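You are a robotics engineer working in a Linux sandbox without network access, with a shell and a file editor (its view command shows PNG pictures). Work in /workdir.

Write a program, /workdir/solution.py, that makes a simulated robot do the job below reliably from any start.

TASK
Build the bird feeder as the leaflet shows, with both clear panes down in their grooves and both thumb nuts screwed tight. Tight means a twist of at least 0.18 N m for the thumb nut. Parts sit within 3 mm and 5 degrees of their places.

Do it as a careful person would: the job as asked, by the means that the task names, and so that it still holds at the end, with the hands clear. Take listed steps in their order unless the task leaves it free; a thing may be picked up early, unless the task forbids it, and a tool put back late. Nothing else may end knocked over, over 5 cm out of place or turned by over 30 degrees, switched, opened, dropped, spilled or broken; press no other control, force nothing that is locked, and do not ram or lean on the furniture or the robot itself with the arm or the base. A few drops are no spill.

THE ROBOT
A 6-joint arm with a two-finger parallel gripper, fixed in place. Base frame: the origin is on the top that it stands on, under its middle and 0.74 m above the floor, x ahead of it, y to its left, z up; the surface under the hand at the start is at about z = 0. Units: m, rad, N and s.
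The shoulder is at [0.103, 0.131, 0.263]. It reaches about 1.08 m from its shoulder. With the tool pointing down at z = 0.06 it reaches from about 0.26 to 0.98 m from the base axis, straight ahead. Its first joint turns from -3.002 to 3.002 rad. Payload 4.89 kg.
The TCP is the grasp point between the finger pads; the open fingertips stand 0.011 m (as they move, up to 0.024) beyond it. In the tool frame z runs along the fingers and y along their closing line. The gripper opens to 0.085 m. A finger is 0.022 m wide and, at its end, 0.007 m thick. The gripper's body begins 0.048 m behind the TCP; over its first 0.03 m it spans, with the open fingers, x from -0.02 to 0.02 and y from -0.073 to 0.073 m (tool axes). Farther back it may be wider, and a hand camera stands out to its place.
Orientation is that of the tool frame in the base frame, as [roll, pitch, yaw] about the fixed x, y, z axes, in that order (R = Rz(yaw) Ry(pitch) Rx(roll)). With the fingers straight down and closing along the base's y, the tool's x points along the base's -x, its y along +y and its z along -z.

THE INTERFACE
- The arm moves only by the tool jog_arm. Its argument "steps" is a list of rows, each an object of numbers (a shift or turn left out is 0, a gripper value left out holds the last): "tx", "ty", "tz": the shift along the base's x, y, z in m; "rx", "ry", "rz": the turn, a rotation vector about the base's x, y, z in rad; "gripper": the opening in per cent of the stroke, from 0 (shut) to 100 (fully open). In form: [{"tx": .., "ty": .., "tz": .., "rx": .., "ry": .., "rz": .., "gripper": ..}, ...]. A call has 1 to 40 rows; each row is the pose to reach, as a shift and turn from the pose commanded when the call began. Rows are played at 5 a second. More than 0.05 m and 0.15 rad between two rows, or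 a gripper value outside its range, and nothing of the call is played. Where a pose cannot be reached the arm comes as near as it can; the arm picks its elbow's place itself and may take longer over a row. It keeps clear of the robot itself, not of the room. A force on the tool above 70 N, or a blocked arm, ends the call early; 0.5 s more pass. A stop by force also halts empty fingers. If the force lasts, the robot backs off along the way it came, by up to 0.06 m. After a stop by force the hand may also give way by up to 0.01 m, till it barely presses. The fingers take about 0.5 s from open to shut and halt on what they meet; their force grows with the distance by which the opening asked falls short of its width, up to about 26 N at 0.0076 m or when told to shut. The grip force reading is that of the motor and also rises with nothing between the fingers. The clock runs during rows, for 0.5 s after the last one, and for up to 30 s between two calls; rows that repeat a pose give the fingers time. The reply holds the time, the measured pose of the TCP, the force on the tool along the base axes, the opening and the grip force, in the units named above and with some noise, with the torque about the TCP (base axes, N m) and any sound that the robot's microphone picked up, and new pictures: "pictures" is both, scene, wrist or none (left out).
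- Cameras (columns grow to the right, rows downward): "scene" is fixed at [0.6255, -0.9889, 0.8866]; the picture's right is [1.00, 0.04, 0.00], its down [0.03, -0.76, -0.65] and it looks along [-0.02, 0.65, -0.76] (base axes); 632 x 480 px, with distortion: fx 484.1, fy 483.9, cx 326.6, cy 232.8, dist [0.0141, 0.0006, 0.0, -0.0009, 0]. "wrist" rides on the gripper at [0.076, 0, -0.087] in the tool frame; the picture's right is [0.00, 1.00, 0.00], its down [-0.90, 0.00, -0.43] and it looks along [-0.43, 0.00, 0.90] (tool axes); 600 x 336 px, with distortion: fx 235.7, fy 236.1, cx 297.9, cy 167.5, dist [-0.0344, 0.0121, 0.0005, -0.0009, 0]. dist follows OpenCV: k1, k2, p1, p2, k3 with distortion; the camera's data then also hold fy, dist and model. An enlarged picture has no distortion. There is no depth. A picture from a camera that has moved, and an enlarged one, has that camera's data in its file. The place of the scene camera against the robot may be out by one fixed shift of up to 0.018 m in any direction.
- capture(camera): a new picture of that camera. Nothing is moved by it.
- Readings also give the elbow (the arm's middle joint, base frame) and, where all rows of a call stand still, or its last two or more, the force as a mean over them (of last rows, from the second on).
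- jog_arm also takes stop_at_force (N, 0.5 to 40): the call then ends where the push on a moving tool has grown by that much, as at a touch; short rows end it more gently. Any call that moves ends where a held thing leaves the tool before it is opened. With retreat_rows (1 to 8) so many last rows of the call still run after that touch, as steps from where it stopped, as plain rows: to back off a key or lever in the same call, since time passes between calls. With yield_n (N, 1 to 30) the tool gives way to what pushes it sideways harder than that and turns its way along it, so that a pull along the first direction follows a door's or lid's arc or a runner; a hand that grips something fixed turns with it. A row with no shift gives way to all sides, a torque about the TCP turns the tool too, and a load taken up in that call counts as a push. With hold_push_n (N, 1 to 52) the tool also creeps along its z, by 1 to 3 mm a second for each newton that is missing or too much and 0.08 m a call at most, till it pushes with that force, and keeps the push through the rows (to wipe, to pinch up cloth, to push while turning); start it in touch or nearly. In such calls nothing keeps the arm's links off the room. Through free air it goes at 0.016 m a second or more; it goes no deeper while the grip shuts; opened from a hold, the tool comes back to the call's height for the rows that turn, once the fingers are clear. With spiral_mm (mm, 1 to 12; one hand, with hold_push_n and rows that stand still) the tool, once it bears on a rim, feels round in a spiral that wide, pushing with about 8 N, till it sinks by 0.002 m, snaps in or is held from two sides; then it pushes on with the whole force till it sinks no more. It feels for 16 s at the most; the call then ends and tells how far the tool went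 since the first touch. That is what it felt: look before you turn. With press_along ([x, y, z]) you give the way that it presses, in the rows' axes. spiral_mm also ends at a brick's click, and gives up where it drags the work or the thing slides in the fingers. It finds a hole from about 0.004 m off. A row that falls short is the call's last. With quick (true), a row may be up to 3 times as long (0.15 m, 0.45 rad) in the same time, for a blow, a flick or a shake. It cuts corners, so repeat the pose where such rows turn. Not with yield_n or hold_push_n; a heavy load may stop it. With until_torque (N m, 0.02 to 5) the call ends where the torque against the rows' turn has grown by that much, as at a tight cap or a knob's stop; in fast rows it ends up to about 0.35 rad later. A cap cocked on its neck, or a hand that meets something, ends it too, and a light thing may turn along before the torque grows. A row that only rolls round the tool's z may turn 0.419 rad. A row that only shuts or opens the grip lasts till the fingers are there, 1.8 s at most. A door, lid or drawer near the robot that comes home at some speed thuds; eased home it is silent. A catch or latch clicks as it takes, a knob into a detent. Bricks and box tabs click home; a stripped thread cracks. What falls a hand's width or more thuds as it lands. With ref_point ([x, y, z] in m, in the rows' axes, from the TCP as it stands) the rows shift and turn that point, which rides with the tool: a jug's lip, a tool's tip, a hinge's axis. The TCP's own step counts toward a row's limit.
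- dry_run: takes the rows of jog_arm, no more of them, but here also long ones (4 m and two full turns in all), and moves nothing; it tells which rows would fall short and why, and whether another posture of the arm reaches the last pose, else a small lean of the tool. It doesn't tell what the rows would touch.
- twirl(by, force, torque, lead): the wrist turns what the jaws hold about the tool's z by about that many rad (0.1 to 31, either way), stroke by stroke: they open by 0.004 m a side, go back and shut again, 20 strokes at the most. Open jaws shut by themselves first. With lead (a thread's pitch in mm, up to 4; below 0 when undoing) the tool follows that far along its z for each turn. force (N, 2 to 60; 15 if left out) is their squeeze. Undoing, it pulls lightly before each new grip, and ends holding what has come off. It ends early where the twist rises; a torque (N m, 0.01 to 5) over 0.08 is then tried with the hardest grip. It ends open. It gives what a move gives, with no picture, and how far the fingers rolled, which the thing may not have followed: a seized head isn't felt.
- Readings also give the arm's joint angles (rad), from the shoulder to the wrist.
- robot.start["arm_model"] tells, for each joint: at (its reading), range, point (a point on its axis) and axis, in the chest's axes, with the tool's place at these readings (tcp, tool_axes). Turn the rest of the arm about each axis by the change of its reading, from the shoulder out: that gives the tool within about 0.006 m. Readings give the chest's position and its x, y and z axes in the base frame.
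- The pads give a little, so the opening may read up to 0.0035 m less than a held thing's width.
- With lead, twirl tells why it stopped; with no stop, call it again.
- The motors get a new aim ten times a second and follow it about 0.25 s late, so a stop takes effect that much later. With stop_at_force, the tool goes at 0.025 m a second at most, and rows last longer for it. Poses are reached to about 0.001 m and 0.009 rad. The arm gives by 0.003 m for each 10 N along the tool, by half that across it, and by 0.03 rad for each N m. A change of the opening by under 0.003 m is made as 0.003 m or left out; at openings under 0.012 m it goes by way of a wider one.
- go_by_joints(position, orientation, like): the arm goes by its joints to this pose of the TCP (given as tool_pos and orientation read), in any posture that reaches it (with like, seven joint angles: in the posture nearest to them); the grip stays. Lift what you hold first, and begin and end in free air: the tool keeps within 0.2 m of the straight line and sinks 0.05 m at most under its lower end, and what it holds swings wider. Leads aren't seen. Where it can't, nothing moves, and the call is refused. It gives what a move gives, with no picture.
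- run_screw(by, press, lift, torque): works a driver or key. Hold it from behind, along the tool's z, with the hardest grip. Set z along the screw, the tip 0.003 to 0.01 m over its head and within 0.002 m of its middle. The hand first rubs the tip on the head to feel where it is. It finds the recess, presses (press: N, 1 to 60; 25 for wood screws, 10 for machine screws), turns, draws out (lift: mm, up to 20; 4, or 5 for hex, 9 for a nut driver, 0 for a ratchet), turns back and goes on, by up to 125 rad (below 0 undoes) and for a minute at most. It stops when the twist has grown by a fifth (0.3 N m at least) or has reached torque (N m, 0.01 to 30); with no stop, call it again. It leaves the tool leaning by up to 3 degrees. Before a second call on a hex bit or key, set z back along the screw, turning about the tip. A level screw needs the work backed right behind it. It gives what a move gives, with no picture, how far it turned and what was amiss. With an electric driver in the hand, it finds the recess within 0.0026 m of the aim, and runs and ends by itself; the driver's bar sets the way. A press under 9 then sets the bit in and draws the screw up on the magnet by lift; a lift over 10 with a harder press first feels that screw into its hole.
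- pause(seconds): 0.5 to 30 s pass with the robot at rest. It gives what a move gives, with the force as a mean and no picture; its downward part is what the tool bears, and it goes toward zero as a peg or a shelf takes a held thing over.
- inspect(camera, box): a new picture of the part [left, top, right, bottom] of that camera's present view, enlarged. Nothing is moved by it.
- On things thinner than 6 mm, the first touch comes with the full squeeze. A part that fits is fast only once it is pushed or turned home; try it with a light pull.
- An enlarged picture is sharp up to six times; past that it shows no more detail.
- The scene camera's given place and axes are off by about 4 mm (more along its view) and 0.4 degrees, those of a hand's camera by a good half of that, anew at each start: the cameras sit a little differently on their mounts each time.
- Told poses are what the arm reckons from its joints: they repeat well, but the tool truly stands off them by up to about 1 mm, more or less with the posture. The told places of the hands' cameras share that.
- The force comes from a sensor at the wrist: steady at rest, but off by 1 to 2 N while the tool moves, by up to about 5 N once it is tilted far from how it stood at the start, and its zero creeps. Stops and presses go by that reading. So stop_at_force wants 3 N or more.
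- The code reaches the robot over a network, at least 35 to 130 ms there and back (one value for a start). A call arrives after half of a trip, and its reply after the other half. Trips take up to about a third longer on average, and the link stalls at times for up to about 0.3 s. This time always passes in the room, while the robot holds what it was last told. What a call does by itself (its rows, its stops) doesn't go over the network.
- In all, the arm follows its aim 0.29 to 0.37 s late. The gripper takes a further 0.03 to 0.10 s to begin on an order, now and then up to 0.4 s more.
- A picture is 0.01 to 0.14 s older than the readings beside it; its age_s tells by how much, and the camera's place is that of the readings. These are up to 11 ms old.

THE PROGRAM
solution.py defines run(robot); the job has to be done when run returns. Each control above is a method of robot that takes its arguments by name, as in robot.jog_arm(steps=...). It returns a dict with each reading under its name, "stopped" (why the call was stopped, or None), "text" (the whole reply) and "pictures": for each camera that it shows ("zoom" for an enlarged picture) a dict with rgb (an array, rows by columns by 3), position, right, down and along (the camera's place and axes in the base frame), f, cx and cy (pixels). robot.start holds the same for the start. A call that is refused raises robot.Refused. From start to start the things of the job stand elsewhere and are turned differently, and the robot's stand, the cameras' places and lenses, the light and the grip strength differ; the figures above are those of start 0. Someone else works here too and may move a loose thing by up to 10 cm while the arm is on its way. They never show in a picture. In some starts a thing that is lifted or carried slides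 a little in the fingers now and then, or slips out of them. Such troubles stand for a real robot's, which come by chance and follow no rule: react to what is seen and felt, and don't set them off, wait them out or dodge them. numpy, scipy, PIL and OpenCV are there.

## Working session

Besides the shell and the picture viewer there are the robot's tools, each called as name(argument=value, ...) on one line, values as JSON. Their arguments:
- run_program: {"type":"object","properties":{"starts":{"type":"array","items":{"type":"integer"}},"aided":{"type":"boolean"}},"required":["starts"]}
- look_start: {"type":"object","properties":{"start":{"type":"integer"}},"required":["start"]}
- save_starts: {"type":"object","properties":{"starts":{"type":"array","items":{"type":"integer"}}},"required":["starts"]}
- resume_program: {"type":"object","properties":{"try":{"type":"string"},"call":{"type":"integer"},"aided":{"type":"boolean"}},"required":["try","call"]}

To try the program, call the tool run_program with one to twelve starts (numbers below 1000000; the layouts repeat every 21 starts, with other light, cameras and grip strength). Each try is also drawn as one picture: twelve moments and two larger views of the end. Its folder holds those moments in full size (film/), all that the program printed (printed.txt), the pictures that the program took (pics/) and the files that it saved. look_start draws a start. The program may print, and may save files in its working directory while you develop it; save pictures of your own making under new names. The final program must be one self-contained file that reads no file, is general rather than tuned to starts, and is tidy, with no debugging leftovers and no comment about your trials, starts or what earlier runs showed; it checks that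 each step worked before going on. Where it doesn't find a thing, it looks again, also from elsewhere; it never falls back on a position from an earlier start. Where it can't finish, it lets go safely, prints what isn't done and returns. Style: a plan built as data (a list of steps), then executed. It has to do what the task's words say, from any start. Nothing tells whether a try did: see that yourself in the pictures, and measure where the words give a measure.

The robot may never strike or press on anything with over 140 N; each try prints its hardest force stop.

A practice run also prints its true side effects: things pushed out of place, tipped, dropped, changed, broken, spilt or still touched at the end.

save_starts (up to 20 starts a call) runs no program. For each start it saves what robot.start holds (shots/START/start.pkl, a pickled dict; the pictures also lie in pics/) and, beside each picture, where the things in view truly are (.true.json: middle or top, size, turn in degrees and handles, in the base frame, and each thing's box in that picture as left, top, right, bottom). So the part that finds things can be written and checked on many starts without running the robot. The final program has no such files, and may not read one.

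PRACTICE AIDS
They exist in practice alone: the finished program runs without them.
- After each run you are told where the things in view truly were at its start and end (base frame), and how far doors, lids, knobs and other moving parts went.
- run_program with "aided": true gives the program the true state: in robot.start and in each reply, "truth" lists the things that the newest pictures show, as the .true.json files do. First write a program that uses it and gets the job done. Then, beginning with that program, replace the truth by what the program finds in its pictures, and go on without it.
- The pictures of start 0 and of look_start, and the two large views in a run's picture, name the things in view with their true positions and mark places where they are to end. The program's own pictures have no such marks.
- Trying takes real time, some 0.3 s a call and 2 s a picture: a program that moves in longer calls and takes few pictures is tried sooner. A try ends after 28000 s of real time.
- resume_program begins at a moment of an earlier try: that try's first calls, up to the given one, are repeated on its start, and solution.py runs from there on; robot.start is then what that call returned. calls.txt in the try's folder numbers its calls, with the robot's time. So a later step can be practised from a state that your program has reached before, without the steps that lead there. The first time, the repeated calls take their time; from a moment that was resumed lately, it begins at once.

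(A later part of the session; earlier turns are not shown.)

```bash
cd /workdir; cat src/40_body.py src/45_arm.py src/50_bench.py src/55_plan.py
```

```text
# ---------------------------------------------------------------- the robot's body

STROKE = 85 * MM
PIVOT = np.array([0.06, 0.0, 0.263])            # where the first two joint axes cross
UPPER_ARM, FOREARM, SIDESTEP, WRIST, HAND = 0.425, 0.392, 0.134, 0.1, 0.242
PEDESTAL = Kind("robot's stand", Shape().cylinder((0, 0), 128, 0, 20).box((-135, 152), (-222, 137), (68, 102))
                .cylinder((60, 0), 80, 102, 330))


def tip_of(gap):
    """How far the fingertips stand beyond the TCP at an opening."""
    return math.sqrt((57 * MM) ** 2 - (gap / 2 - 5.9 * MM) ** 2) - 32.4 * MM


def fingertips(gap):
    """Points on the ends of the fingers, a little back from the faces of the pads."""
    return np.array([(x * MM, k * (gap / 2 + y * MM), tip_of(gap)) for x in (-11, 0, 11) for y in (2, 7.5)
                     for k in (1, -1)])


@cache
def hand_shape(gap_mm):
    """The gripper with its camera in the tool frame. The first five solids are those that the camera sees."""
    half, tip = gap_mm / 2, tip_of(gap_mm * MM) / MM
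    s = Shape()
    for k in (1, -1):
        finger = [(half, tip - 38), (half + 12.5, tip - 38), (half + 12.5, tip - 19), (half + 7.5, tip), (half, tip)]
        links = [(12, -85), (66 + half / 6, -85), (66 + half / 6, -60), (half + 34, tip - 46), (half + 14, tip - 34),
                 (half + 2, tip - 38)]
        for corners, width in ((finger, 11), (links, 19.5)):
            s.prism([(k * y, z) for y, z in corners][::k], -width, width, ALONG_X)
    s.prism([(-38, -84), (38, -84), (38, -68), (19, -48), (-19, -48), (-38, -68)], -20, 20, ALONG_X)
    s.box((-54, -30), (-18, 18), (-120, -84)).cylinder((0, 0), 38, -200, -84)
    s.prism([(73, -116), (96, -105), (85, -83), (62, -94)], -14, 14, ALONG_Y)
    return s.prism([(37, -127), (68, -112), (68, -103), (37, -117)], -6, 6, ALONG_Y)


@cache
def link_shape(length_mm, radius_mm):
    return Shape().cylinder((0, 0), radius_mm, -radius_mm, length_mm + radius_mm)


class Posture:
    """How the arm stands with the tool at T. It is false where the arm can't stand so."""

    def __init__(self, T):
        self.T, self.wrist = T, T[:3, 3] - HAND * T[:3, 2]
        radius = max(math.hypot(*(self.wrist - PIVOT)[:2]), SIDESTEP)
        self.swing = math.atan2(*(self.wrist - PIVOT)[1::-1]) - math.asin(SIDESTEP / radius)
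        self.ahead, self.side = heading(self.swing), heading(self.swing + math.pi / 2)
        self.link = unit((T[:3, 2] @ self.ahead) * UP - T[2, 2] * self.ahead)
        self.knuckle = self.wrist - WRIST * self.link - SIDESTEP * self.side
        out = self.knuckle - PIVOT
        self.bend = math.acos(min(max((out @ out - UPPER_ARM ** 2 - FOREARM ** 2) / (2 * UPPER_ARM * FOREARM), -1), 1))
        self.rise = math.atan2(out[2], out @ self.ahead)
        self.rise += math.atan2(FOREARM * math.sin(self.bend), UPPER_ARM + FOREARM * math.cos(self.bend))
        self.roll = math.atan2(T[:3, 1] @ self.link, -T[:3, 0] @ self.link)
        steepest = np.interp(self.swing / DEG, (20, 35, 70, 95), (150, 105, 105, 96)) * DEG
        self.spare = min(radius - min(max(0.645 - self.wrist[2], 0.21), 0.295), 0.4 * (steepest - self.rise),
                         math.hypot(*(T[:3, 3] - PIVOT)[:2]) - 0.125)

    def __bool__(self):
        return bool(self.spare > 0 and 0.15 < self.bend < 2.8 and abs(self.roll) < 3.02 and abs(self.swing) < 2.9)

    def strain(self):
        """Grows toward the ends of the arm's range."""
        return (12 * max(0.5 - self.bend, 0) + 0.2 * abs(self.roll) + 4 * max(abs(self.roll) - 2.7, 0)
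                + 60 * max(0.02 - self.spare, 0))

    def links(self):
        """Ends and radius of each link."""
        elbow = PIVOT + UPPER_ARM * (self.ahead * math.cos(self.rise) + UP * math.sin(self.rise))
        aside, down = SIDESTEP * self.side, self.T[:3, 2]
        return ((PIVOT + aside, elbow + aside, 0.062), (elbow + aside, elbow, 0.065), (elbow, self.knuckle, 0.05),
                (self.knuckle, self.knuckle + aside, 0.05),
                (self.knuckle + aside - 0.02 * self.link, self.wrist, 0.048),
                (self.wrist - 0.02 * down, self.wrist + 0.06 * down, 0.048))

    def balls(self):
        """Centres and radii that cover the links."""
        balls = np.vstack([np.linspace([*a, size], [*b, size], int(math.dist(a, b) / 0.04) + 2)
                           for a, b, size in self.links()])
        return balls[:, :3], balls[:, 3]

    def solids(self):
        found = []
        for a, b, size in self.links():
            across = unit(np.cross(b - a, (0.6, 0.3, 0.1)))
            T = pose(a, np.column_stack([across, np.cross(unit(b - a), across), unit(b - a)]))
            found.append(link_shape(round(math.dist(a, b) / MM), size / MM + 8).solids_at(T))
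        return np.concatenate(found)


# ---------------------------------------------------------------- moving and looking

class Arm:
    """Drives the robot and keeps its latest readings."""

    def __init__(self, robot):
        self.robot = robot
        pictures = self.note(robot.start)["pictures"]
        self.mounts = {"wrist": Mount(inverse(self.T) @ told_place(pictures["wrist"])),
                       "scene": Mount(told_place(pictures["scene"]))}
        self.overview = self.view("scene", pictures["scene"])

    def call(self, control, **arguments):
        try:
            return getattr(self.robot, control)(**arguments)
        except self.robot.Refused as refusal:
            raise Trouble(f"{control} was refused: {refusal}") from refusal

    def note(self, reply, aim=None):
        """Takes in a reply. Rows count from the commanded pose, which is tracked through the readings."""
        self.T = pose(reply["tool_pos"], Rotation.from_euler("xyz", reply["orientation"]).as_matrix())
        self.gap, self.stopped, self.force = reply["finger_gap"], reply["stopped"], np.array(reply["contact_force"])
        distance, angle = (0, 0) if aim is None else apart(aim, self.T)
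        if not self.stopped and (distance > 6 * MM or angle > 3 * DEG):
            self.stopped = "it fell short of its aim"
        if aim is None or self.stopped:
            self.aim, self.moves = self.T, 1
        elif apart(aim, self.aim)[0] > 3 * MM and np.linalg.norm(self.force) < 4:
            self.moves += 1
            self.aim = between(aim, self.T, max(1 / self.moves, 0.12))
        else:
            self.aim = aim
        return reply

    def rows(self, poses, opening=None):
        names = ("tx", "ty", "tz", "rx", "ry", "rz")
        grip = {} if opening is None else {"gripper": float(np.clip(100 * opening / STROKE, 0, 100))}
        rows, last = [], np.zeros(3)
        for T in poses:
            turn = rotvec(T[:3, :3] @ self.aim[:3, :3].T)
            last = min((turn, turn - 2 * math.pi * unit(turn)), key=lambda way: math.dist(way, last))
            rows.append({**dict(zip(names, map(float, (*T[:3, 3] - self.aim[:3, 3], *last)))), **grip})
        return rows

    def reaches(self, poses):
        """Whether the robot itself finds the poses in reach."""
        return not self.call("dry_run", steps=self.rows(thinned(poses, 40))).get("would fall short")

    def move(self, *poses, opening=None, step=0.045, **options):
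        """Goes through the poses in straight pieces. Returns whether it got there unstopped."""
        path = [T for A, B in zip((self.aim,) + poses, poses) for T in straight(A, B, step)]
        path.append(path[-1])
        while path:
            count = next((i for i, T in enumerate(path) if i == 38 or apart(self.aim, T)[1] > 2.8), len(path))
            part, path = path[:count], path[count:]
            self.note(self.call("jog_arm", steps=self.rows(part, opening), **options), part[-1])
            if self.stopped:
                return False
            path = path and straight(self.aim, path[0]) + path[1:]
        return True

    def grip(self, opening):
        self.note(self.call("jog_arm", steps=self.rows([self.aim] * 2, opening)), self.aim)

    def press(self, push, poses, **options):
        """Keeps up a downward push while going through the poses."""
        self.note(self.call("jog_arm", steps=self.rows(poses), hold_push_n=push, press_along=[0.0, 0.0, -1.0], **options))

    def view(self, camera, picture):
        screens = hand_shape(round(self.gap / MM)).solids_at(self.T)
        if camera == "wrist":
            return View(picture, self.mounts[camera], self.T, screens[:5])
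        return View(picture, self.mounts[camera], np.eye(4), np.concatenate([screens, Posture(self.T).solids()]))

    def look(self, camera="wrist"):
        return self.view(camera, self.call("capture", camera=camera)["pictures"][camera])

    def look_closer(self, points, wide=None):
        """An enlarged view of these points: in the present wide wrist view, or else by the scene camera."""
        camera, wide = ("wrist", wide) if wide else ("scene", self.overview)
        pixels = np.clip(wide.project(points)[0], 0, wide.size)
        half = wide.size / 2 * np.clip((np.ptp(pixels, axis=0) / wide.size).max() * 1.15, 1 / 6, 0.9)
        middle = np.clip((pixels.min(0) + pixels.max(0)) / 2, half, wide.size - half)
        box = [int(v) for v in (*(middle - half), *(middle + half))]
        return self.view(camera, self.call("inspect", camera=camera, box=box)["pictures"]["zoom"])

    def look_twice(self, points):
        """A wide wrist view and an enlarged one of the points."""
        wide = self.look()
        return [wide, self.look_closer(points, wide)]


# ---------------------------------------------------------------- what stands where

@dataclass(eq=False)
class Thing:
    kind: Kind
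    local: np.ndarray           # its pose on its carrier
    carrier: "Thing" = None     # the holder or the feeder floor that it moves with; None on the table

    @property
    def T(self):
        return self.carrier.T @ self.local if self.carrier else self.local

    @property
    def place(self):
        return apply(self.T, self.kind.shape.middle)

    @property
    def skin(self):
        return apply(self.T, self.kind.shape.skin)

    @property
    def solids(self):
        return self.kind.shape.solids_at(self.T)

    def put(self, T, carrier=None):
        self.local, self.carrier = inverse(carrier.T) @ T if carrier else T, carrier


def turns_of(kind, T):
    """The kind's like turns; those of a round part at T start where its y is level."""
    return kind.likes if kind.turns else flat(yaw=math.atan2(T[2, 1], T[2, 0])) @ kind.likes


def filled(kind):
    """The shape of a kind together with what it holds."""
    shape = Shape((kind.holds[0][0] if kind.holds else kind).shape.colour).add(kind.shape, np.eye(4))
    for part, T in kind.holds:
        shape.add(part.shape, T)
    return shape


class Bench:
    """All that has been found on the table."""

    def __init__(self):
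        self.pedestal = Thing(PEDESTAL, np.eye(4))
        self.things = [self.pedestal]
        self.lost = []          # parts that are not where they were last seen
        self.table = None       # outline in mm of a stretch that is known to be table

    def add(self, kind, T):
        thing = Thing(kind, T)
        self.things += [thing] + [Thing(part, local, thing) for part, local in kind.holds]
        return thing

    def lose(self, part):
        part.put(part.T)
        self.things = self.but([part])
        self.lost += [part] * (part not in self.lost)

    def regain(self, part, T):
        """Puts a lost part back: in a holder's free place, squarely on the table, or just as it was seen."""
        kind, middle = part.kind, pose(apply(T, part.kind.shape.middle))
        nests = [holder for holder, U in self.vacancies(kind) if math.dist(apply(holder.T @ U, kind.shape.middle),
                                                                           middle[:3, 3]) < 8 * MM]
        for rest, like in product(kind.rests, turns_of(kind, T)):
            up = (T @ like)[:3, :3] @ rest[2, :3]
            U = middle @ pose(turn=rot(np.cross(up, UP))) @ inverse(middle) @ T @ like
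            if up[2] > math.cos(5 * DEG) and abs(U[2, 3] - rest[2, 3]) < 2 * MM:
                T = at_height(U, rest[2, 3])
                break
        part.put(T, next(iter(nests), None))
        self.lost.remove(part)
        self.things.append(part)

    def all(self, kind):
        return [thing for thing in self.things if thing.kind is kind]

    def load(self, carrier):
        return [thing for thing in self.things if thing.carrier is carrier]

    def but(self, without):
        return [thing for thing in self.things if thing not in without]

    def solids(self, without=()):
        return np.concatenate([thing.solids for thing in self.but(without)])

    def group(self, thing):
        """A thing on the table together with what it carries, and their joint shape."""
        things = [thing] + self.load(thing)
        shape = Shape((things[-1] if thing.kind.holds else thing).kind.shape.colour)
        for member in things:
            shape.add(member.kind.shape, inverse(thing.T) @ member.T)
        if shape.colour == "glass":
            shape.colour = thing.kind.shape.colour
        return things, shape

    def vacancies(self, kind):
        """The holders and their free places for that kind of part."""
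        return [(holder, T) for holder in self.things for part, T in holder.kind.holds if part is kind
                and all(math.dist(apply(holder.T @ T, kind.shape.middle)[:2], other.place[:2]) > 15 * MM
                        for other in self.load(holder))]

    def chart_table(self):
        corners = [thing.kind.shape.footprint(thing.T) for thing in self.things[1:] if thing.kind is not LEAFLET]
        self.table = cv2.convexHull(np.vstack(corners))

    def inland(self, point):
        """How far a point is within the stretch that is known to be table."""
        return cv2.pointPolygonTest(self.table, (float(point[0] / MM), float(point[1] / MM)), True) * MM

    def vacant(self, shape, T, without=()):
        """Whether the shape at T keeps off the places of the things that stand on the table."""
        own = shape.footprint(T)
        others = [t.kind.shape.footprint(t.T) for t in self.things[1:] if not t.carrier and t not in without]
        return all(cv2.intersectConvexConvex(own, other)[0] < 0.2 * min(map(cv2.contourArea, (own, other)))
                   for other in others)

    def room(self, points, radii=0.0, without=(), far=0.03):
        """How far balls around the points keep from everything on the table, up to `far`."""
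        radii = np.broadcast_to(radii, len(points))
        low, high = points.min(0) - radii.max(), points.max(0) + radii.max()
        for thing in self.but(without):
            shape, T = thing.kind.shape, thing.T
            middle = apply(T, shape.middle)
            if math.dist(middle, np.clip(middle, low, high)) < shape.radius + far:
                local = (points - T[:3, 3]) @ T[:3, :3]
                outside = np.maximum(shape.bounds[0] - local, local - shape.bounds[1]).max(1)
                near = outside - radii < far
                if near.any():
                    gaps = np.maximum(distances(local[near], shape.solids), outside[near])
                    far = min(far, np.min(gaps - radii[near]))
        return far

    def hand_room(self, T, gap, without=()):
        """The room around hand and arm; the fingertips may come closer to what lies under them."""
        stance = Posture(T)
        if not stance:
            return -1.0
        skin = hand_shape(round(gap / MM)).skin
        points = apply(T, skin) + np.outer(skin[:, 2] > 5 * MM, UP) * 5 * MM
        room = self.room(points, 0.0, without, min(points[:, 2].min(), 0.03))
        if room <= 0:
            return room
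        centres, radii = stance.balls()
        return self.room(centres, radii, (self.pedestal, *without), min(room, np.min(centres[:, 2] - radii)))


# ---------------------------------------------------------------- the leaflet's steps

@dataclass(eq=False)
class Step:
    """A part and its place on the feeder floor, in mm and degrees."""
    kind: Kind
    place: tuple            # x, y, z and turn
    entry: float            # height of the part where it first meets what guides it
    rolls: tuple = (0,)     # how it may be rolled about its length while it is set down
    thread: float = 0.0     # how much of the way down it is screwed

    @cached_property
    def seat(self):
        return flat(*np.multiply(self.place[:3], MM), self.place[3] * DEG) @ self.kind.rests[0]

    @property
    def settings(self):
        """The poses in which the part may be let go of."""
        half = self.kind.shape.bounds[1][1]
        return [shifted(self.seat @ pose(turn=rot((roll * DEG, 0, 0))),
                        UP * (self.thread * MM + half * abs(math.sin(roll * DEG)))) for roll in self.rolls]

    @property
    def travel(self):
        return (self.entry - self.place[2] - self.thread) * MM

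    def holds(self, part, floor, above=0.0):
        """Whether the part is at this place, or so far above it at the most."""
        seat = part.kind.nearest(floor.T @ self.seat, part.T)
        off = part.skin - apply(seat, part.kind.shape.skin)
        return np.linalg.norm(off - UP * np.clip(off[:, 2].mean(), 0, above), axis=1).max() < 3.8 * MM


def pair(kind, x, y, z, turn, entry, **more):
    return [Step(kind, (x, y, z, turn), entry, **more), Step(kind, (-x, -y, z, turn + 180), entry, **more)]


PLAN = [Step(WEDGE, (0, 0, 18, 0), 24, rolls=(7, -7)),      # upright, the hand's camera would meet a rod
        *pair(PERCH, 0, 85, 30, 0, 42),
        *pair(DISH, 128, -45, 6.2, 0, 18),
        *pair(PEG, 128, 45, 5, 0, 18),
        *pair(ROLL, 128, 45, 18, 0, 85),
        *pair(GABLE, 70, 0, 18, 90, 169),
        *pair(PANE, 0, 36, 30, 0, 115),
        Step(ROOF, (0, 0, 89.7, 0), 131),
        *pair(WASHER, 70, 0, 148, 0, 169),
        *pair(NUT, 70, 0, 156.8, 0, 169, thread=7.5)]
PITCH = 1.25                # of the rods, in mm
TWIST = 0.25                # N m, to be safely over the 0.18 that is asked for
```

```bash
cd /workdir; cat src/60_routes.py src/65_grips.py
```

```text
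# ---------------------------------------------------------------- ways for the hand

def within_reach(T):
    """T, drawn in or pushed out just so far that the arm can stand there."""
    out = unit((T[:3, 3] - PIVOT) * [1, 1, 0])
    out *= 1 if Posture(T).spare <= 0 else -1
    return next((U for U in (shifted(T, out * far) for far in np.arange(0, 0.25, 0.005)) if Posture(U)), T)


def sweep(A, B, step, bulge, timing):
    """Poses round the robot from A to B, with the last joint turning the way that is open to it.

    The way bows aside by `bulge`; the hand turns between the two shares of it that `timing` gives.
    """
    ends, leans = [], []
    for T in (A, B):
        stance, out = Posture(T), T[:3, 3] - PIVOT
        about = stance.swing - stance.roll
        facing = about + wrap(math.atan2(-T[0, 1], T[1, 1]) - about)
        ends.append(np.array([math.atan2(out[1], out[0]), math.hypot(*out[:2]), facing]))
        leans.append(pose(turn=rot(-UP * facing) @ T[:3, :3]))
    change, aside = ends[1] - ends[0], unit(np.cross(UP, B[:3, 3] - A[:3, 3]))
    length = math.hypot(change[0] * max(ends[0][1], ends[1][1]), change[1], math.pi * bulge)
    turning = max(abs(change[2]), apart(*leans)[1]) / (timing[1] - timing[0])
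    for share in np.linspace(0, 1, int(max(length / step, turning / 0.12)) + 2):
        (angle, radius, _), turned = ends[0] + change * share, np.interp(share, timing, (0, 1))
        place = PIVOT * [1, 1, 0] + heading(angle) * radius + aside * bulge * math.sin(math.pi * share)
        yield flat(*place, ends[0][2] + change[2] * turned) @ between(*leans, turned)


def routes(bench, A, B, gap, part=None, inhand=None, lowest=0.0):
    """Clear ways from A to B. A part is carried as low as may be, and over the table."""
    without, step = ((part,), 15 * MM) if part else ((), 35 * MM)
    relief = Relief(bench.but(without), 16 * MM if part else 28 * MM)
    load = apply(inhand, part.kind.shape.skin) if part else np.zeros((0, 3))
    body = np.vstack([hand_shape(round(gap / MM)).skin, load])

    def profile(bulge, timing, lowest):
        poses = list(sweep(A, B, step, bulge, timing))
        for _ in range(3):
            need = np.array([max(T[2, 3] + relief.sunk(apply(T, body)) + 20 * MM, lowest) for T in poses])
            need[[0, -1]] = np.maximum(need[[0, -1]], (A[2, 3], B[2, 3]))
            along = np.cumsum([math.dist(T[:2, 3], U[:2, 3]) for T, U in zip(poses[:1] + poses, poses)])
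            heights = np.max(need - 1.5 * abs(along - along[:, None]), 1)
            poses = [within_reach(at_height(T, height)) for T, height in zip(poses, heights)]
        return [A, *poses, B]

    def cost(path):
        risks = [apply(T, load)[:, 2].min() + 0.04 + 2 * max(0.04 - bench.inland(apply(T, load).mean(0)), 0)
                 for T in path]
        return sum((a + b) * (apart(T, U)[0] + 0.03 * apart(T, U)[1])
                   for a, b, T, U in zip(risks, risks[1:], path, path[1:]))

    def clear(path):
        poses = [T for U, V in zip(path, path[1:]) for T in straight(U, V, 0.03)]
        rolls = [Posture(T).roll for T in [A] + poses]
        tight = min(bench.hand_room(T, gap, without) for T in (A, B))
        return abs(np.diff(rolls)).max() < 1 and all(bench.hand_room(T, gap, without) > min(1 * MM, tight - 1 * MM)
                                                     and Posture(T) for T in poses)

    if part:
        styles = [(bulge, timing) for bulge in (0, 0.06, -0.06, 0.12, -0.12) for timing in ((0, 1), (0.35, 0.9))]
        yield from filter(clear, sorted((profile(*style, lowest) for style in styles), key=cost)[:5])
    for height, bulge in ((0, 0), (0, 0.08), (0, -0.08), (0.26, 0), (0.33, 0)):
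        yield from filter(clear, [profile(bulge, (0, 1), max(lowest, height))])


# ---------------------------------------------------------------- grips

HOVER = 14 * MM


@dataclass(eq=False)
class Grip:
    tool: np.ndarray        # the tool in the part's frame
    pinch: Pinch
    cost: float = 0.0

    @property
    def width(self):
        return self.pinch.width * MM

    @property
    def graze(self):
        """The least room for the fingertips; under a thin part they may touch."""
        return min(0.8, self.pinch.depth - 2.1) * MM


@cache
def grips(kind):
    """The hand at every angle about each of the kind's pinches, with the middle or a corner of the pads on it."""
    found = []
    for rank, pinch in enumerate(kind.pinches):
        shallow = min(pinch.depth, 3)
        bites = [(0, pinch.depth, 0), (0, (pinch.depth + shallow) / 2, 0.8)][:1 + (pinch.depth > 5)]
        bites += [(k * (11 - shallow * 5 / 3), shallow, 1.6) for k in (1, -1)]
        for axis in np.outer((1, -1) if kind.turns else (1,), unit(pinch.axis)):
            down = unit(np.cross(axis, (1, 0, 0)))
            for angle in np.arange(48) * 7.5 * DEG:
                H = pose(np.multiply(pinch.point, MM), rot(axis * angle) @ np.column_stack([np.cross(axis, down), axis, down]))
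                found += [Grip(H @ pose((-x * MM, 0, depth * MM - tip_of(pinch.width * MM))), pinch,
                               cost + (rank > 0) * 1.5 + rank * 0.2) for x, depth, cost in bites]
    return found


@dataclass
class Berth:
    """Where a part is to be set down."""
    carrier: Thing          # None for the table
    seats: list             # poses on the carrier, any of which will do
    travel: float = 0.0     # how far it sinks into what guides it

    @property
    def T(self):
        return self.carrier.T if self.carrier else np.eye(4)


@dataclass
class Stance:
    """The hand at a part."""
    cost: float
    index: int              # which of the part's like poses the grip is laid out in
    opening: float
    way: np.ndarray         # the direction from which the hand comes


@dataclass
class Transfer:
    """How a part is taken and set down."""
    grip: Grip
    turn: np.ndarray        # turns the part's frame into the one that the grip is laid out in
    pick: Stance
    berth: Berth
    seat: np.ndarray
    put: Stance

    @property
    def cost(self):
        return self.grip.cost + self.pick.cost + self.put.cost

    def take(self, part):
        return part.T @ self.turn @ self.grip.tool

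    @property
    def hover(self):
        return shifted(self.berth.T @ self.seat @ self.grip.tool, UP * (self.berth.travel + HOVER))


def efforts(grip, frames, kind):
    """How awkwardly the hand would lean with the part at each of the frames; endless where it can't."""
    up = frames[:, 2] @ grip.tool
    tilt, cant = np.arccos(np.clip(-up[:, 2], -1, 1)), np.arcsin(np.minimum(abs(up[:, 1]), 1))
    lowest = np.min(up[:, :3] @ fingertips(grip.width).T, 1) + up[:, 3]
    fine = (tilt < 72 * DEG) & (cant < (65 if kind.turns else 25) * DEG) & (lowest > grip.graze)
    return np.where(fine, tilt / (20 * DEG) + cant / (8 * DEG), np.inf)


def stance(bench, kind, grip, frames, without=(), slanting=False):
    """The best way for the hand to stand at a part that is at one of the frames, or None."""
    tools, effort, best = frames @ grip.tool, efforts(grip, frames, kind), None
    postures = {i: Posture(tools[i]) for i in np.flatnonzero(effort < np.inf)}
    for least, i in sorted((effort[i] + posture.strain(), i) for i, posture in postures.items() if posture)[:30]:
        if best and least > best.cost - 0.3:
            break
        T = tools[i]
        if bench.room(apply(T, fingertips(grip.width)), 0.0, without) < grip.graze:
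            continue
        for narrow, play in enumerate((16 * MM, 9 * MM)):
            gap = min(grip.width + play, STROKE)
            near = bench.hand_room(T, gap, without)
            for slant, way in enumerate([UP] + [-T[:3, 2]] * slanting):
                room = near
                for back in (0.015, 0.035, 0.06):
                    room = room > 2 * MM and min(room, bench.hand_room(shifted(T, way * back), gap, without))
                cost = least + 0.8 * max(6 - room / MM, 0) + narrow + slant
                if room > 2 * MM and (not best or cost < best.cost):
                    best = Stance(cost, i, gap, way)
                if room > 6 * MM:
                    break
            if room > 6 * MM:
                break
    return best


def transfers(bench, part, berth):
    """Ways to bring a part to the berth, the easiest first."""
    kind, ready = part.kind, []
    turns = turns_of(kind, part.T)
    seats = np.concatenate([seat @ turns_of(kind, seat) for seat in berth.seats])
    here, there = part.T @ turns, berth.T @ seats
    bounds = [(grip.cost + efforts(grip, here, kind).min(), grip) for grip in grips(kind)]
    bounds = [(bound + efforts(grip, there, kind).min(), grip) for bound, grip in bounds if bound < np.inf]
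    for bound, grip in sorted((pair for pair in bounds if pair[0] < np.inf), key=lambda pair: pair[0]):
        ready.sort(key=lambda transfer: transfer.cost)
        while ready and ready[0].cost < bound + 1:
            yield ready.pop(0)
        pick = stance(bench, kind, grip, here, slanting=not part.carrier)
        put = pick and stance(bench, kind, grip, there, (part,))
        if put:
            ready.append(Transfer(grip, turns[pick.index], pick, berth, seats[put.index], put))
    yield from sorted(ready, key=lambda transfer: transfer.cost)


def clearings(bench, part, most=3):
    """Free places on the table that are handy for the arm."""
    relief = Relief(bench.but([part]))
    free = np.zeros(relief.heights.shape, np.uint8)
    cv2.fillConvexPoly(free, np.column_stack(relief.cells(bench.table[:, 0] * MM)[::-1]).astype(np.int32), 1)
    room = ndimage.distance_transform_edt(free * (relief.heights == 0)) * relief.CELL
    places = square(relief.HALF * relief.CELL - 1e-9, relief.CELL)
    worth = np.minimum(room, 0.1) - 0.15 * abs(np.linalg.norm((places - PIVOT)[..., :2], axis=-1) - 0.55)
    worth -= 0.04 * np.linalg.norm(places - part.place, axis=-1) + (room < 0.8 * part.kind.shape.radius + 12 * MM)
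    for _ in range(most):
        best = np.unravel_index(worth.argmax(), worth.shape)
        if worth[best] > -0.5:
            yield places[best]
        worth -= np.linalg.norm(places - places[best], axis=-1) < 0.08


def stages(bench, part):
    """Berths where a part can be set down to be taken anew, those nearest to its usual lie first."""
    kind, places = part.kind, list(clearings(bench, part))
    for rank, rest in enumerate(kind.rests):
        if rank < kind.propped:
            for holder, T in bench.vacancies(kind):
                yield Berth(holder, [T @ rest], 20 * MM)
            continue
        for place in places:
            yaws = np.arange(12 if kind.turns or abs(rest[2, 2]) < 0.9 else 1) * 30 * DEG
            seats = [flat(*place, yaw) @ rest for yaw in yaws]
            seats = [T for T in seats if bench.room(apply(T, kind.shape.skin), 0.0, (part,)) > 8 * MM]
            seats = [T for T in seats if math.dist(place[:2], part.place[:2]) > 0.04
                     or apart(kind.nearest(T, part.T), part.T)[1] > 50 * DEG]
            if seats:
                yield Berth(None, seats)
```

```bash
cd /workdir; cat src/70_survey.py
```

```text
# ---------------------------------------------------------------- getting to know the table

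KIT = ((ROOF, 1), (STAND, 1), (PEG_BLOCK, 1), (PERCH_RACK, 1), (DISH, 2), (ROLL, 2), (WEDGE, 1), (NUT, 2), (WASHER, 2))
# Where the hand looks from, in the feeder floor's frame: x, y, the way it faces, and whether the floor is enlarged.
LOOKOUTS = ((0, -0.09, 90, True), (-0.2, -0.2, 90, False), (0.22, -0.2, 90, False), (-0.07, 0, 0, True),
            (0.2, 0.03, -90, False), (0, 0.06, -90, True), (-0.24, 0, -90, False))
MORE_LOOKOUTS = ((0.3, -0.15, 0), (0.3, 0.1, -30), (0, -0.22, -45), (-0.25, -0.15, -135), (-0.25, 0.12, 135))
HIGH, ALOFT = 0.3, 0.21
FIXED = np.zeros(6)
LYING_FLAT = leeway(10, 10, 0.1, 0.02, 0.02, 3)
AS_SEEN = leeway(3, 3, 0.5, 0.1, 0.1, 2)
IN_HOLDER = leeway(4, 1, 0.3, 1.5, 0.8, 1)


class Scout:
    """Gets the hand about, and keeps the bench true to what the cameras show."""

    def __init__(self, robot):
        self.arm, self.bench = Arm(robot), Bench()
        self.hold = 0.0         # the opening at which the fingers shut on what they hold

    @property
    def floor(self):
        return self.bench.all(FLOOR)[0]

    @property
    def held(self):
        return next(iter(self.bench.load(self.arm)), None)

    def mind_grip(self):
        """Notices when the part has left the fingers, and takes it off the bench until it is found again."""
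        part, arm = self.held, self.arm
        if part and (abs(arm.gap - self.hold) > min(4.5 * MM, self.hold / 2) or "left the tool" in (arm.stopped or "")):
            self.bench.lose(part)
            arm.grip(max(arm.gap, self.hold) + 9 * MM)
            raise Trouble(f"the {part.kind.name} left the fingers")

    def touch(self, *poses, **how):
        """Moves, and returns whether the hand got there unstopped."""
        arrived = self.arm.move(*poses, **how)
        self.mind_grip()
        return arrived

    def go(self, *poses, **how):
        if not self.touch(*poses, **how):
            raise Trouble(f"the arm stopped: {self.arm.stopped}")

    def route(self, goal, opening=0.0, lowest=ALOFT):
        part, gap = self.held, max(self.arm.gap, opening)
        found = routes(self.bench, self.arm.aim, goal, gap, *((part, part.local) if part else (None, None, lowest)))
        return next(filter(self.arm.reaches, found), None)

    def travel(self, goal, opening=None, path=None):
        path = path or self.route(goal, opening or 0.0)
        if not path:
            raise Trouble("no clear way for the arm")
        self.go(*path[1:], opening=opening, step=17 * MM if self.held else 45 * MM)

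    def stand(self, poses, lowest=ALOFT):
        """Brings the open hand to the first of the poses that it can get to."""
        for T in map(within_reach, poses):
            path = self.bench.hand_room(T, STROKE) > 20 * MM and self.route(T, STROKE, lowest)
            if path:
                self.travel(T, STROKE, path)
                return True
        return False

    def look_from(self, position, facing):
        """A wrist view from about that place, or None if the hand can't get there."""
        if self.stand((hand(position, facing + turn * DEG) for turn in (0, 20, -20, 45, -45)), HIGH):
            return self.arm.look()
        return None

    def look_at(self, place, radius, lean=0.0, sides=(0, 120, -120)):
        """Wide and enlarged views of what is round a place, from several sides."""
        views, camera = [], self.arm.mounts["wrist"].told
        for side in sides:
            facings = math.atan2(*(place - PIVOT)[1::-1]) + (side + np.array([0, 25, -25, 45, -45])) * DEG
            poses = [shifted(H, place - apply(H @ camera, (0, 0, distance)))
                     for distance in (0.33, 0.42) for H in (hand((0, 0, 0), facing, lean) for facing in facings)]
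            if self.stand(sorted(poses, key=lambda T: not Posture(T))):
                views += self.arm.look_twice(place + np.array([heading(k * math.pi / 4) for k in range(8)]) * radius)
        return views

    # The first look round

    def find_floor(self):
        """The feeder floor's rough pose, its x pointing away from the robot."""
        here = Posture(self.arm.T).swing
        for swing in (None, 0.7, -0.5, 0, 1.4, -1.2):
            if swing is not None:
                self.look_from(PIVOT * [1, 1, 0] + heading(here + swing) * 0.5 + UP * HIGH, here + swing + 0.3)
            for camera in ("scene", "wrist"):
                view = self.arm.look(camera)
                fits = search(FLOOR.shape, 2, [view], PEDESTAL.shape.solids, view.on_level(view.size / 2, 0)[0], 0.6)
                if fits and fits[0].match > 0.55 and fits[0].colour > 0.8:
                    T = fits[0].T
                    return T if T[:3, 0] @ (T[:3, 3] - PIVOT) > 0 else T @ flat(yaw=math.pi)
        raise Trouble("the feeder floor is nowhere to be seen")

    def look_round(self, F):
        """Looks over the table and fits the wrist camera's seat on the feeder floor. None if that didn't fit."""
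        views, close, mount = [], [], self.arm.mounts["wrist"]
        for x, y, facing, enlarge in LOOKOUTS:
            view = self.look_from(apply(F, (x, y, HIGH)), yaw_of(F) + facing * DEG)
            if view and enlarge:
                if not close:
                    fits = search(FLOOR.shape, 2, [view], NO_SOLIDS, F[:3, 3], 0.15)
                    F = FLOOR.nearest(fits[0].T, F) if fits else F
                close.append(self.arm.look_closer(apply(F, FLOOR.shape.skin), view))
            views += [view] if view else []
        for reach in (8 * MM, 2 * MM):
            F = levelled(fit(FLOOR.shape, F, views + close, LYING_FLAT, reach, mount=mount,
                             play=leeway(3, 3, 3, 0.3, 0.3, 0.3)).T)
        if len(close) < 2 or min(fit(FLOOR.shape, F, [view], AS_SEEN / 10, 1 * MM).match for view in close) < 0.65:
            mount.twist = np.zeros(6)
            return None
        self.bench.add(FLOOR, F)
        return views

    def find_leaflet(self, views):
        F, best = self.floor.T, None
        for side, x in ((side, x) for side in (0, math.pi) for x in (0, 0.16, -0.16)):
            found = match_near(LEAFLET.shape, yaw_of(F) + side + np.arange(-30, 31, 5) * DEG, views,
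                               self.bench.solids(), apply(F @ flat(yaw=side), (x, 0.19, 0)), 0.11)
            if self.bench.vacant(LEAFLET.shape, found.T) and (not best or found.match > best.match):
                best = found
            if best and best.match > 0.52:
                break
        if best and best.match > 0.45:
            self.bench.add(LEAFLET, best.T)

    def take_stock(self, views):
        """Adds what the views show of the kit, and returns whether that is all of it."""
        if not self.bench.all(LEAFLET):
            self.find_leaflet(views)
        for kind, count in KIT:
            if len(self.bench.all(kind)) < count:
                shape = filled(kind)
                for found in search(shape, kind.turns, views, self.bench.solids(), self.floor.place, 0.68, 3 + 3 * count):
                    if sure(found) and len(self.bench.all(kind)) < count and self.bench.vacant(shape, found.T):
                        self.bench.add(kind, found.T)
        return all(len(self.bench.all(kind)) == count for kind, count in ((LEAFLET, 1), *KIT))

    def look_farther(self):
        F = self.floor.T
        views = [self.look_from(apply(F, (x, y, HIGH)), yaw_of(F) + facing * DEG) for x, y, facing in MORE_LOOKOUTS]
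        return [view for view in views if view]

    def settle_scene_camera(self, views):
        """Fits the scene camera's seat on all that the wrist camera has found."""
        mount, F, whole = self.arm.mounts["scene"], self.floor.T, Shape()
        for thing in self.bench.things[1:]:
            whole.add(thing.kind.shape, thing.T)
        seen = match_near(FLOOR.shape, [yaw_of(F)], views, self.bench.solids([self.floor]), F[:3, 3], 45 * MM)
        mount.twist[:3] = (F - seen.T)[:3, 3] @ mount.told[:3, :3]
        for reach in (12 * MM, 5 * MM):
            fit(whole, np.eye(4), views, FIXED, reach, PEDESTAL.shape.solids, mount=mount,
                play=leeway(10, 10, 10, 0.5, 0.5, 0.5))

    def survey(self):
        self.go(within_reach(at_height(self.arm.aim, max(HIGH, self.arm.aim[2, 3]))))
        views = next(filter(None, (self.look_round(self.find_floor()) for _ in range(3))), None)
        if not views:
            raise Trouble("the views of the feeder floor don't agree")
        if not self.take_stock(views):
            self.take_stock(views + self.look_farther())
        self.bench.chart_table()
        self.settle_scene_camera([self.arm.overview, self.arm.look("scene"), self.arm.look_closer(self.floor.skin)])

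    # Keeping track

    def refit(self, thing, views):
        """Fits the feeder floor or a holder anew, and returns its pose as it shows from here."""
        shape, others = thing.kind.shape, self.bench.solids([thing])
        found = fit(shape, thing.T, views, AS_SEEN, 4 * MM, others)
        if found.count > 60 and found.match < 0.6:
            things, whole = self.bench.group(thing)
            near = match_near(whole, yaw_of(thing.T) + np.arange(-10, 11, 2) * DEG, views[:1],
                              self.bench.solids(things), thing.T[:3, 3], 28 * MM)
            before = thing.T
            thing.put(near.T)
            again = fit(shape, near.T, views, AS_SEEN, 3 * MM, self.bench.solids([thing]))
            found = again if again.match > found.match + 0.15 and again.count > 60 else found
            thing.put(before)
        thing.put(levelled(found.T))
        return found.T

    def overlook(self, points, thing, T):
        """A list of the scene camera's enlarged view of the points, trued on a thing that shows at T."""
        view = self.arm.look_closer(points)
        view.mount = copy.copy(view.mount)
        things, shape = self.bench.group(thing)
        found = fit(shape, T, [view], FIXED, 3 * MM, self.bench.solids(things), mount=view.mount,
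                    play=leeway(0, 0, 0, 0.1, 0.1, 0.02))
        return [view] if found.match > 0.4 else []

    def strayed(self, views):
        """A thing that could be in the way and that the views no longer show in its place, or None."""
        for thing in self.bench.things[1:]:
            if not thing.carrier and thing.kind is not LEAFLET and thing.skin[:, 2].max() > 20 * MM:
                things, shape = self.bench.group(thing)
                others, paint = self.bench.solids(things), apply(thing.T, shape.paint[shape.colour])
                clear = [view for view in views if view.sees(paint, others).mean() > 0.7]
                if clear and likeness(shape, thing.T, clear, others, slack=3 * MM).sum() < 0.5:
                    return thing
        return None

    def sight(self, part):
        """Refits a part and its holder from here. Returns what turned out to be gone from its place, or None."""
        views, holder, T = self.arm.look_twice(part.skin), part.carrier, part.T
        shape, others = part.kind.shape, self.bench.solids([part])
        if holder:
            things, whole = self.bench.group(holder)
            found = match_near(whole, [yaw_of(holder.T)], views[:1], self.bench.solids(things), holder.T[:3, 3], 12 * MM)
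            if not sure(found):
                return holder
            holder.put(found.T)
            foot = flat(*part.place[:2], part.skin[:, 2].min(), yaw_of(holder.T))
            found = fit(shape, part.T, views, IN_HOLDER, 4 * MM, self.bench.solids([part]), foot)
        else:
            offsets = square(12 * MM, 2 * MM).reshape(-1, 3)
            shift = offsets[likeness(shape, T, views, others, offsets).sum(0).argmax()]
            found = fit(shape, shifted(T, shift), views, AS_SEEN, 4 * MM, others, pose(part.place + shift))
            found.colour = likeness(shape, found.T, views, others)[1, 0]
        if not (found.match > 0.35 if holder else sure(found)):
            return part
        part.put(found.T, holder)
        return self.strayed([views[0], self.arm.look("scene")])

    def find_holder(self, thing):
        """Searches for a holder, or the feeder floor, that is no longer where it was."""
        things, shape = self.bench.group(thing)
        place, views = thing.T[:3, 3], []
        for side, radius in ((0, 0.14), (100, 0.14), (-100, 0.3), (180, 0.7)):
            views += self.look_at(place + UP * 0.06, 0.2, sides=(side,))
            for found in search(shape, thing.kind.turns, views[::2], self.bench.solids(things), place, radius):
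                if sure(found) and self.bench.vacant(shape, found.T, things):
                    thing.put(thing.kind.nearest(found.T, thing.T))
                    return
        raise Trouble(f"the {thing.kind.name} is nowhere to be seen")

    def nests(self, kind):
        """For each place that would guide such a part, the poses in which it might stick there."""
        places = [(holder.T @ T, 20 * MM) for holder, T in self.bench.vacancies(kind)]
        places += [(self.floor.T @ step.seat, step.travel + step.thread * MM) for step in PLAN if step.kind is kind
                   and not any(step.holds(other, self.floor) for other in self.bench.all(kind))]
        yaws = np.arange(0, 360, 4) * DEG if kind is GABLE else [0.0]
        return [np.array([shifted(T @ flat(yaw=yaw), UP * rise) for yaw in yaws for rise in np.arange(0, travel, 2 * MM)])
                for T, travel in places]

    def make_out(self, kind, views, centre, radius):
        """The best fit of a part that lies anyhow around the centre."""
        tumble, others, fits = Tumble(kind, views, self.bench.things), self.bench.solids(), []
        nested = [poses[tumble.scores(poses, 2 * MM).argmax()] for poses in self.nests(kind)]
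        for T in nested + tumble.candidates(centre, radius):
            found = fit(kind.shape, T, views, ANYHOW, 4 * MM, others, pose(apply(T, kind.shape.middle)))
            found.colour = likeness(kind.shape, found.T, views, others)[1, 0]
            fits += [found] * (found.count > 40)
        return max(fits, key=lambda found: found.score, default=Fit(np.eye(4), 0.0, 0))

    def find_part(self, part):
        """Searches for a part that has fallen or has been moved, first near where it was, then all over."""
        self.bench.lose(part)
        kind, centre, views = part.kind, part.place * [1, 1, 0] + UP * 0.02, []
        for radius, lean, sides in ((0.14, 0, (0, 120, -120)), (0.3, 30, (180, 60, -60)), (0.7, 0, ())):
            views += self.look_at(centre, min(radius, 0.2), lean * DEG, sides) if sides else self.look_farther()
            found = self.make_out(kind, views + [self.arm.look("scene")], centre, radius)
            place = apply(found.T, kind.shape.middle)
            if found.match > 0.3 and (math.dist(place, centre) > 0.09 or not sure(found)):
                close = self.look_at(place, kind.shape.radius + 0.03, lean * DEG, (30, 150, -90))
                found = self.make_out(kind, close, place, 0.04) if close else found
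            if sure(found):
                self.bench.regain(part, found.T)
                return
        raise Trouble(f"the {kind.name} is nowhere to be seen")

    def find_again(self, thing):
        (self.find_part if thing.kind.pinches else self.find_holder)(thing)
```

```bash
cd /workdir; cat src/80_build.py
```

```text
# ---------------------------------------------------------------- building

IN_HAND = leeway(1.2, 0.5, 2, 0.5, 2, 0.5)
SEATED = leeway(2, 2, 2, 2, 2, 2)


def best_fit(fits):
    """The best of the fits; the first one is the likeliest and is preferred a little."""
    return max(fits, key=lambda found: found.match + 0.06 * (found is fits[0]))


class Builder(Scout):
    """Takes the parts and puts them in their places."""

    def __init__(self, robot):
        super().__init__(robot)
        self.done = {}          # step: the part that it has put in
        self.tight = set()      # the nuts that have been screwed tight

    # Taking a part

    def clear_of(self, part, T, grip, way, margin):
        """The tool at T drawn back along the way until the fingertips are above the part and what stands with it."""
        near = self.bench.group(part.carrier)[0] if part.carrier and part.carrier.kind.holds else [part]
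        rise = max(thing.skin[:, 2].max() for thing in near) + margin - apply(T, fingertips(grip.width))[:, 2].min()
        return shifted(T, way * min(rise / way[2], 0.1))

    def over(self, part, transfer):
        return self.clear_of(part, transfer.take(part), transfer.grip, transfer.pick.way, 15 * MM)

    def lift(self, part, transfer):
        """The way from the grip to where the part can go straight up."""
        take = transfer.take(part)
        if transfer.pick.way is UP:
            return [take]
        return [shifted(T, UP * 3 * MM) for T in (take, self.over(part, transfer))]

    def choose(self, part, step):
        """The easiest transfer of a part to its place or, failing that, to where it is better to take."""
        for berth in chain([Berth(self.floor, step.settings, step.travel)], stages(self.bench, part)):
            for transfer in islice(transfers(self.bench, part, berth), 6):
                path, lift = self.route(self.over(part, transfer), transfer.pick.opening), self.lift(part, transfer)
                carry = path and next(routes(self.bench, lift[-1], transfer.hover, transfer.grip.width, part,
                                             inverse(transfer.grip.tool)), None)
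                if carry and self.arm.reaches([*thinned(path, 14), *lift, *thinned(carry, 23),
                                               shifted(transfer.hover, -UP * (berth.travel + HOVER))]):
                    return transfer, path
        raise Trouble(f"no grip reaches the {part.kind.name}")

    def approach(self, part, step):
        """Brings the open hand over a part and returns how it is to be taken; None if things have moved."""
        (transfer, path), before = self.choose(part, step), part.T
        self.travel(path[-1], transfer.pick.opening, path)
        gone = self.sight(part)
        if gone:
            self.find_again(gone)
        return transfer if not gone and apart(before, part.T)[0] < 5 * MM else None

    def pick(self, part, transfer):
        arm, grip, lift = self.arm, transfer.grip, self.lift(part, transfer)
        take, over = transfer.take(part), self.over(part, transfer)
        self.go(over)
        arm.move(take, step=4 * MM, stop_at_force=6)
        trouble = apart(arm.T, take)[0] > 2.5 * MM and f"the fingers met something on their way to the {part.kind.name}"
        if not trouble:
            arm.grip(0.0)
            if not -min(4.5 * MM, grip.width / 2) < arm.gap - grip.width < 2.5 * MM:
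                trouble = f"the fingers shut to {arm.gap / MM:.0f} mm instead of on the {part.kind.name}"
                arm.grip(transfer.pick.opening)
        if trouble:
            self.go(over, step=10 * MM)
            self.bench.lose(part)
            raise Trouble(trouble)
        local = inverse(arm.T) @ part.T @ transfer.turn
        aside = apply(local, np.multiply(grip.pinch.point, MM))[1]
        part.put(arm.T @ shifted(local, (0, -aside, 0)), arm)
        self.hold = arm.gap
        if len(lift) > 1:
            self.go(*lift, step=8 * MM)

    # Setting it down

    def measure(self, transfer):
        """Fits the berth and the held part in the same views, and returns the tool pose that seats the part."""
        part, arm, berth, shape = self.held, self.arm, transfer.berth, self.held.kind.shape
        target = apply(berth.T @ transfer.seat, shape.skin)
        target[:, 2] = target[:, 2].min() + berth.travel
        points = np.vstack([target, part.skin])
        views = arm.look_twice(points)
        seen = self.refit(berth.carrier, views) if berth.carrier else np.eye(4)
        views += self.overlook(points, berth.carrier, seen) if berth.carrier else []
        pinch = pose(apply(part.T, np.multiply(transfer.grip.pinch.point, MM)), arm.T[:3, :3])
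        others, local, fits = self.bench.solids([part]), inverse(pinch) @ part.T, []
        for pitches in ((0,), (7, -7, 15, -15, 25, -25)):
            for slide, pitch in product((0, 5 * MM, 10 * MM), pitches):
                T = shifted(pinch @ pose(turn=rot((0, pitch * DEG, 0))) @ local, -UP * slide)
                fits.append(fit(shape, T, views, IN_HAND, 3.5 * MM, others, pinch))
            if best_fit(fits).match > 0.5:
                break
        part.put(best_fit(fits).T, arm)
        goal = part.kind.nearest(seen @ transfer.seat, part.T) @ inverse(part.local)
        if best_fit(fits).match < 0.3 or self.bench.hand_room(goal, arm.gap, (part,)) < -1 * MM:
            raise Trouble(f"the {part.kind.name} sits askew in the fingers")
        return goal

    def lower(self, goal, travel, push):
        """Lowers the part toward its seat until it bears, slowest where it enters. Returns how far it is short."""
        arm, entry = self.arm, goal[2, 3] + travel
        path, bottom = [arm.aim], goal[2, 3] - (1.5 * MM if travel else 5 * MM)
        for height, step in ((entry + 4 * MM, 4), (entry - 5 * MM, 1.3), (goal[2, 3] + 5 * MM, 5), (bottom, 1.1)):
            if bottom <= height < path[-1][2, 3]:
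                path += straight(path[-1], at_height(goal, height), step * MM)
        if not self.touch(*path, stop_at_force=push) and arm.T[2, 3] > goal[2, 3] + 2 * MM:
            # The hand gives way after a stop, so it feels its way down once more.
            self.touch(at_height(goal, max(arm.T[2, 3] - 6 * MM, bottom)), step=0.6 * MM, stop_at_force=push)
        return arm.T[2, 3] - goal[2, 3]

    def insert(self, transfer):
        arm, travel, name = self.arm, transfer.berth.travel, self.held.kind.name
        for _ in range(4):
            goal = self.measure(transfer)
            self.touch(shifted(goal, UP * (travel + 10 * MM)), step=5 * MM, stop_at_force=8)
            for push in (6, 10, 14):
                if self.lower(goal, travel, push) < (2 * MM if travel else 8 * MM):
                    return
                goal = self.measure(transfer)
                short = arm.T[2, 3] - goal[2, 3]
                if short < 2 * MM:
                    return
                if short > travel + 5 * MM:
                    break
                if short > travel - 4 * MM:
                    arm.press(12, [arm.aim] * 2, spiral_mm=3)
                else:
                    about = pose(self.held.place)
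                    arm.press(10, [about @ flat(yaw=k * DEG) @ inverse(about) @ arm.aim
                                   for k in (0, 0.7, 1.4, 2, 1.4, 0.7, 0, -0.7, -1.4, -2, -1.4, -0.7, 0, 0)])
                self.mind_grip()
                if arm.T[2, 3] - goal[2, 3] < 2 * MM:
                    return
                goal = at_height(arm.aim, goal[2, 3])
            self.go(at_height(arm.aim, max(goal[2, 3] + travel, arm.aim[2, 3]) + HOVER), step=10 * MM)
        raise Trouble(f"the {name} doesn't go into its place")

    def let_go(self, part, transfer):
        arm, holder = self.arm, transfer.berth.carrier
        part.put(part.T, holder if holder and holder.kind.holds else None)
        arm.grip(transfer.put.opening)
        self.go(self.clear_of(part, arm.aim, transfer.grip, UP, 20 * MM), step=12 * MM)

    def free_hand(self):
        """Sets down what the hand holds, at a free place if it can get to one."""
        part, arm = self.held, self.arm
        grip = Grip(inverse(part.local), Pinch(apply(inverse(part.local), UP * 0.01) / MM, self.hold / MM, 2))
        for berth in stages(self.bench, part):
            seats = np.concatenate([seat @ turns_of(part.kind, seat) for seat in berth.seats])
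            put = stance(self.bench, part.kind, grip, berth.T @ seats, (part,))
            transfer = put and Transfer(grip, np.eye(4), put, berth, seats[put.index], put)
            path = put and self.route(transfer.hover)
            if path:
                self.travel(transfer.hover, path=path)
                self.lower(shifted(transfer.hover, -UP * (berth.travel + HOVER)), berth.travel, 6)
                break
        else:
            self.touch(at_height(arm.aim, 0.0), step=5 * MM, stop_at_force=6)
        self.bench.lose(part)
        arm.grip(arm.gap + 12 * MM)

    # Nuts

    def twirl(self, part):
        """Runs the nut between the fingers down until it is tight."""
        arm = self.arm
        part.put(part.T)
        for _ in range(5):
            arm.note(arm.call("twirl", by=25.0, force=30, torque=TWIST, lead=PITCH))
            if arm.stopped:
                if "torque" in arm.stopped:
                    self.tight.add(part)
                break

    def tighten(self, part):
        """Takes a nut that stands on its rod from straight above, and screws it down."""
        arm, grip = self.arm, min(grips(NUT), key=lambda grip: grip.cost + grip.tool[2, 2])
        frames = pose(part.place - NUT.shape.middle) @ NUT.likes
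        best = stance(self.bench, NUT, grip, frames, (part,))
        if not best:
            raise Trouble("the hand can't stand over the thumb nut")
        take = frames[best.index] @ grip.tool
        self.travel(shifted(take, UP * 30 * MM), best.opening)
        arm.move(take, step=4 * MM, stop_at_force=6)
        self.twirl(part)
        self.go(shifted(arm.aim, UP * 35 * MM), step=12 * MM)

    # Checking

    def check(self, part, step):
        """Fits a part that has been let go of at its place."""
        shape, floor = part.kind.shape, self.floor
        views = self.arm.look_twice(part.skin)
        seen = self.refit(floor, views)
        views += self.overlook(part.skin, floor, seen)
        seat, others = part.kind.nearest(seen @ step.seat, part.T), self.bench.solids([part])
        found = best_fit([fit(shape, T, views, SEATED, 3.5 * MM, others, pose(apply(T, shape.middle)))
                          for T in (shifted(seat, UP * rise * MM) for rise in (0, 6, 12))])
        part.put(floor.T @ inverse(seen) @ found.T)
        if found.match < 0.4:
            self.bench.lose(part)

    def audit(self):
        """Looks the feeder over, and takes back the steps whose parts no longer show in their places."""
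        views = self.look_at(self.floor.place, 0.16, sides=(70, -110))
        self.refit(self.floor, views)
        for step, part in list(self.done.items()):
            found = fit(part.kind.shape, part.T, views, SEATED / 2, 3 * MM, self.bench.solids([part]), pose(part.place))
            if found.count > 60 and found.match < 0.4:
                self.bench.lose(self.done.pop(step))

    # The steps

    def advance(self, step, part):
        """Does the next thing that a part needs on its way to its place."""
        if self.held:
            self.free_hand()
        elif part not in self.bench.things:
            self.find_part(part)
            if self.done and self.bench.room(part.skin, 0.0, self.bench.but([self.floor]), 0.1) < 0.06:
                self.audit()
        elif step.thread and step.holds(part, self.floor, step.thread * MM):
            self.tighten(part)
            self.check(part, step)
        elif transfer := self.approach(part, step):
            self.pick(part, transfer)
            self.travel(transfer.hover)
            self.insert(transfer)
            arrived = transfer.berth.carrier is self.floor
            if arrived and step.thread and tilt_of(self.arm.T) > 177 * DEG:
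                self.twirl(part)
            self.let_go(part, transfer)
            if arrived:
                self.check(part, step)

    def fetch(self, step):
        """The part for a step: one that has gone astray, else the nearest."""
        kind = step.kind
        if not any(part.carrier is not self.floor for part in self.bench.all(kind) + self.bench.lost if part.kind is kind):
            self.take_stock(self.look_at(self.floor.place, 0.3) + self.look_farther())
        loose = [part for part in self.bench.lost + self.bench.things if part.kind is kind and part.carrier is not self.floor]
        return min(loose, key=lambda part: (part not in self.bench.lost, math.dist(part.place, self.floor.place)),
                   default=Thing(kind, self.floor.T))

    def do(self, step):
        part, troubles = self.fetch(step), 0
        for _ in range(20):
            try:
                self.advance(step, part)
            except Trouble as trouble:
                print(f"Trouble with the {part.kind.name}: {trouble}")
                troubles += 1
            if (part in self.bench.things and not part.carrier and step.holds(part, self.floor)
                    and (part in self.tight or not step.thread)):
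                part.put(part.kind.nearest(self.floor.T @ step.seat, part.T), self.floor)
                self.done[step] = part
                return
            if troubles > 7:
                break
        raise Trouble(f"the {part.kind.name} can't be put in its place")

    def build(self, plan):
        self.survey()
        for _ in range(2 * len(plan)):
            if len(self.done) == len(plan):
                self.audit()
            step = next((step for step in plan if step not in self.done), None)
            if not step:
                return
            self.do(step)

    def withdraw(self):
        """Leaves the hand empty and well above everything."""
        if self.held:
            self.free_hand()
        self.go(within_reach(at_height(self.arm.aim, max(HIGH, self.arm.aim[2, 3]))), step=20 * MM)


def run(robot):
    builder = Builder(robot)
    for job in (lambda: builder.build(PLAN), builder.withdraw):
        try:
            job()
        except Trouble as trouble:
            print("Stopped:", trouble)
    left = [step.kind.name for step in PLAN if step not in builder.done]
    print("Not done: " + ", ".join(left) if left else "The bird feeder is built.")
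```

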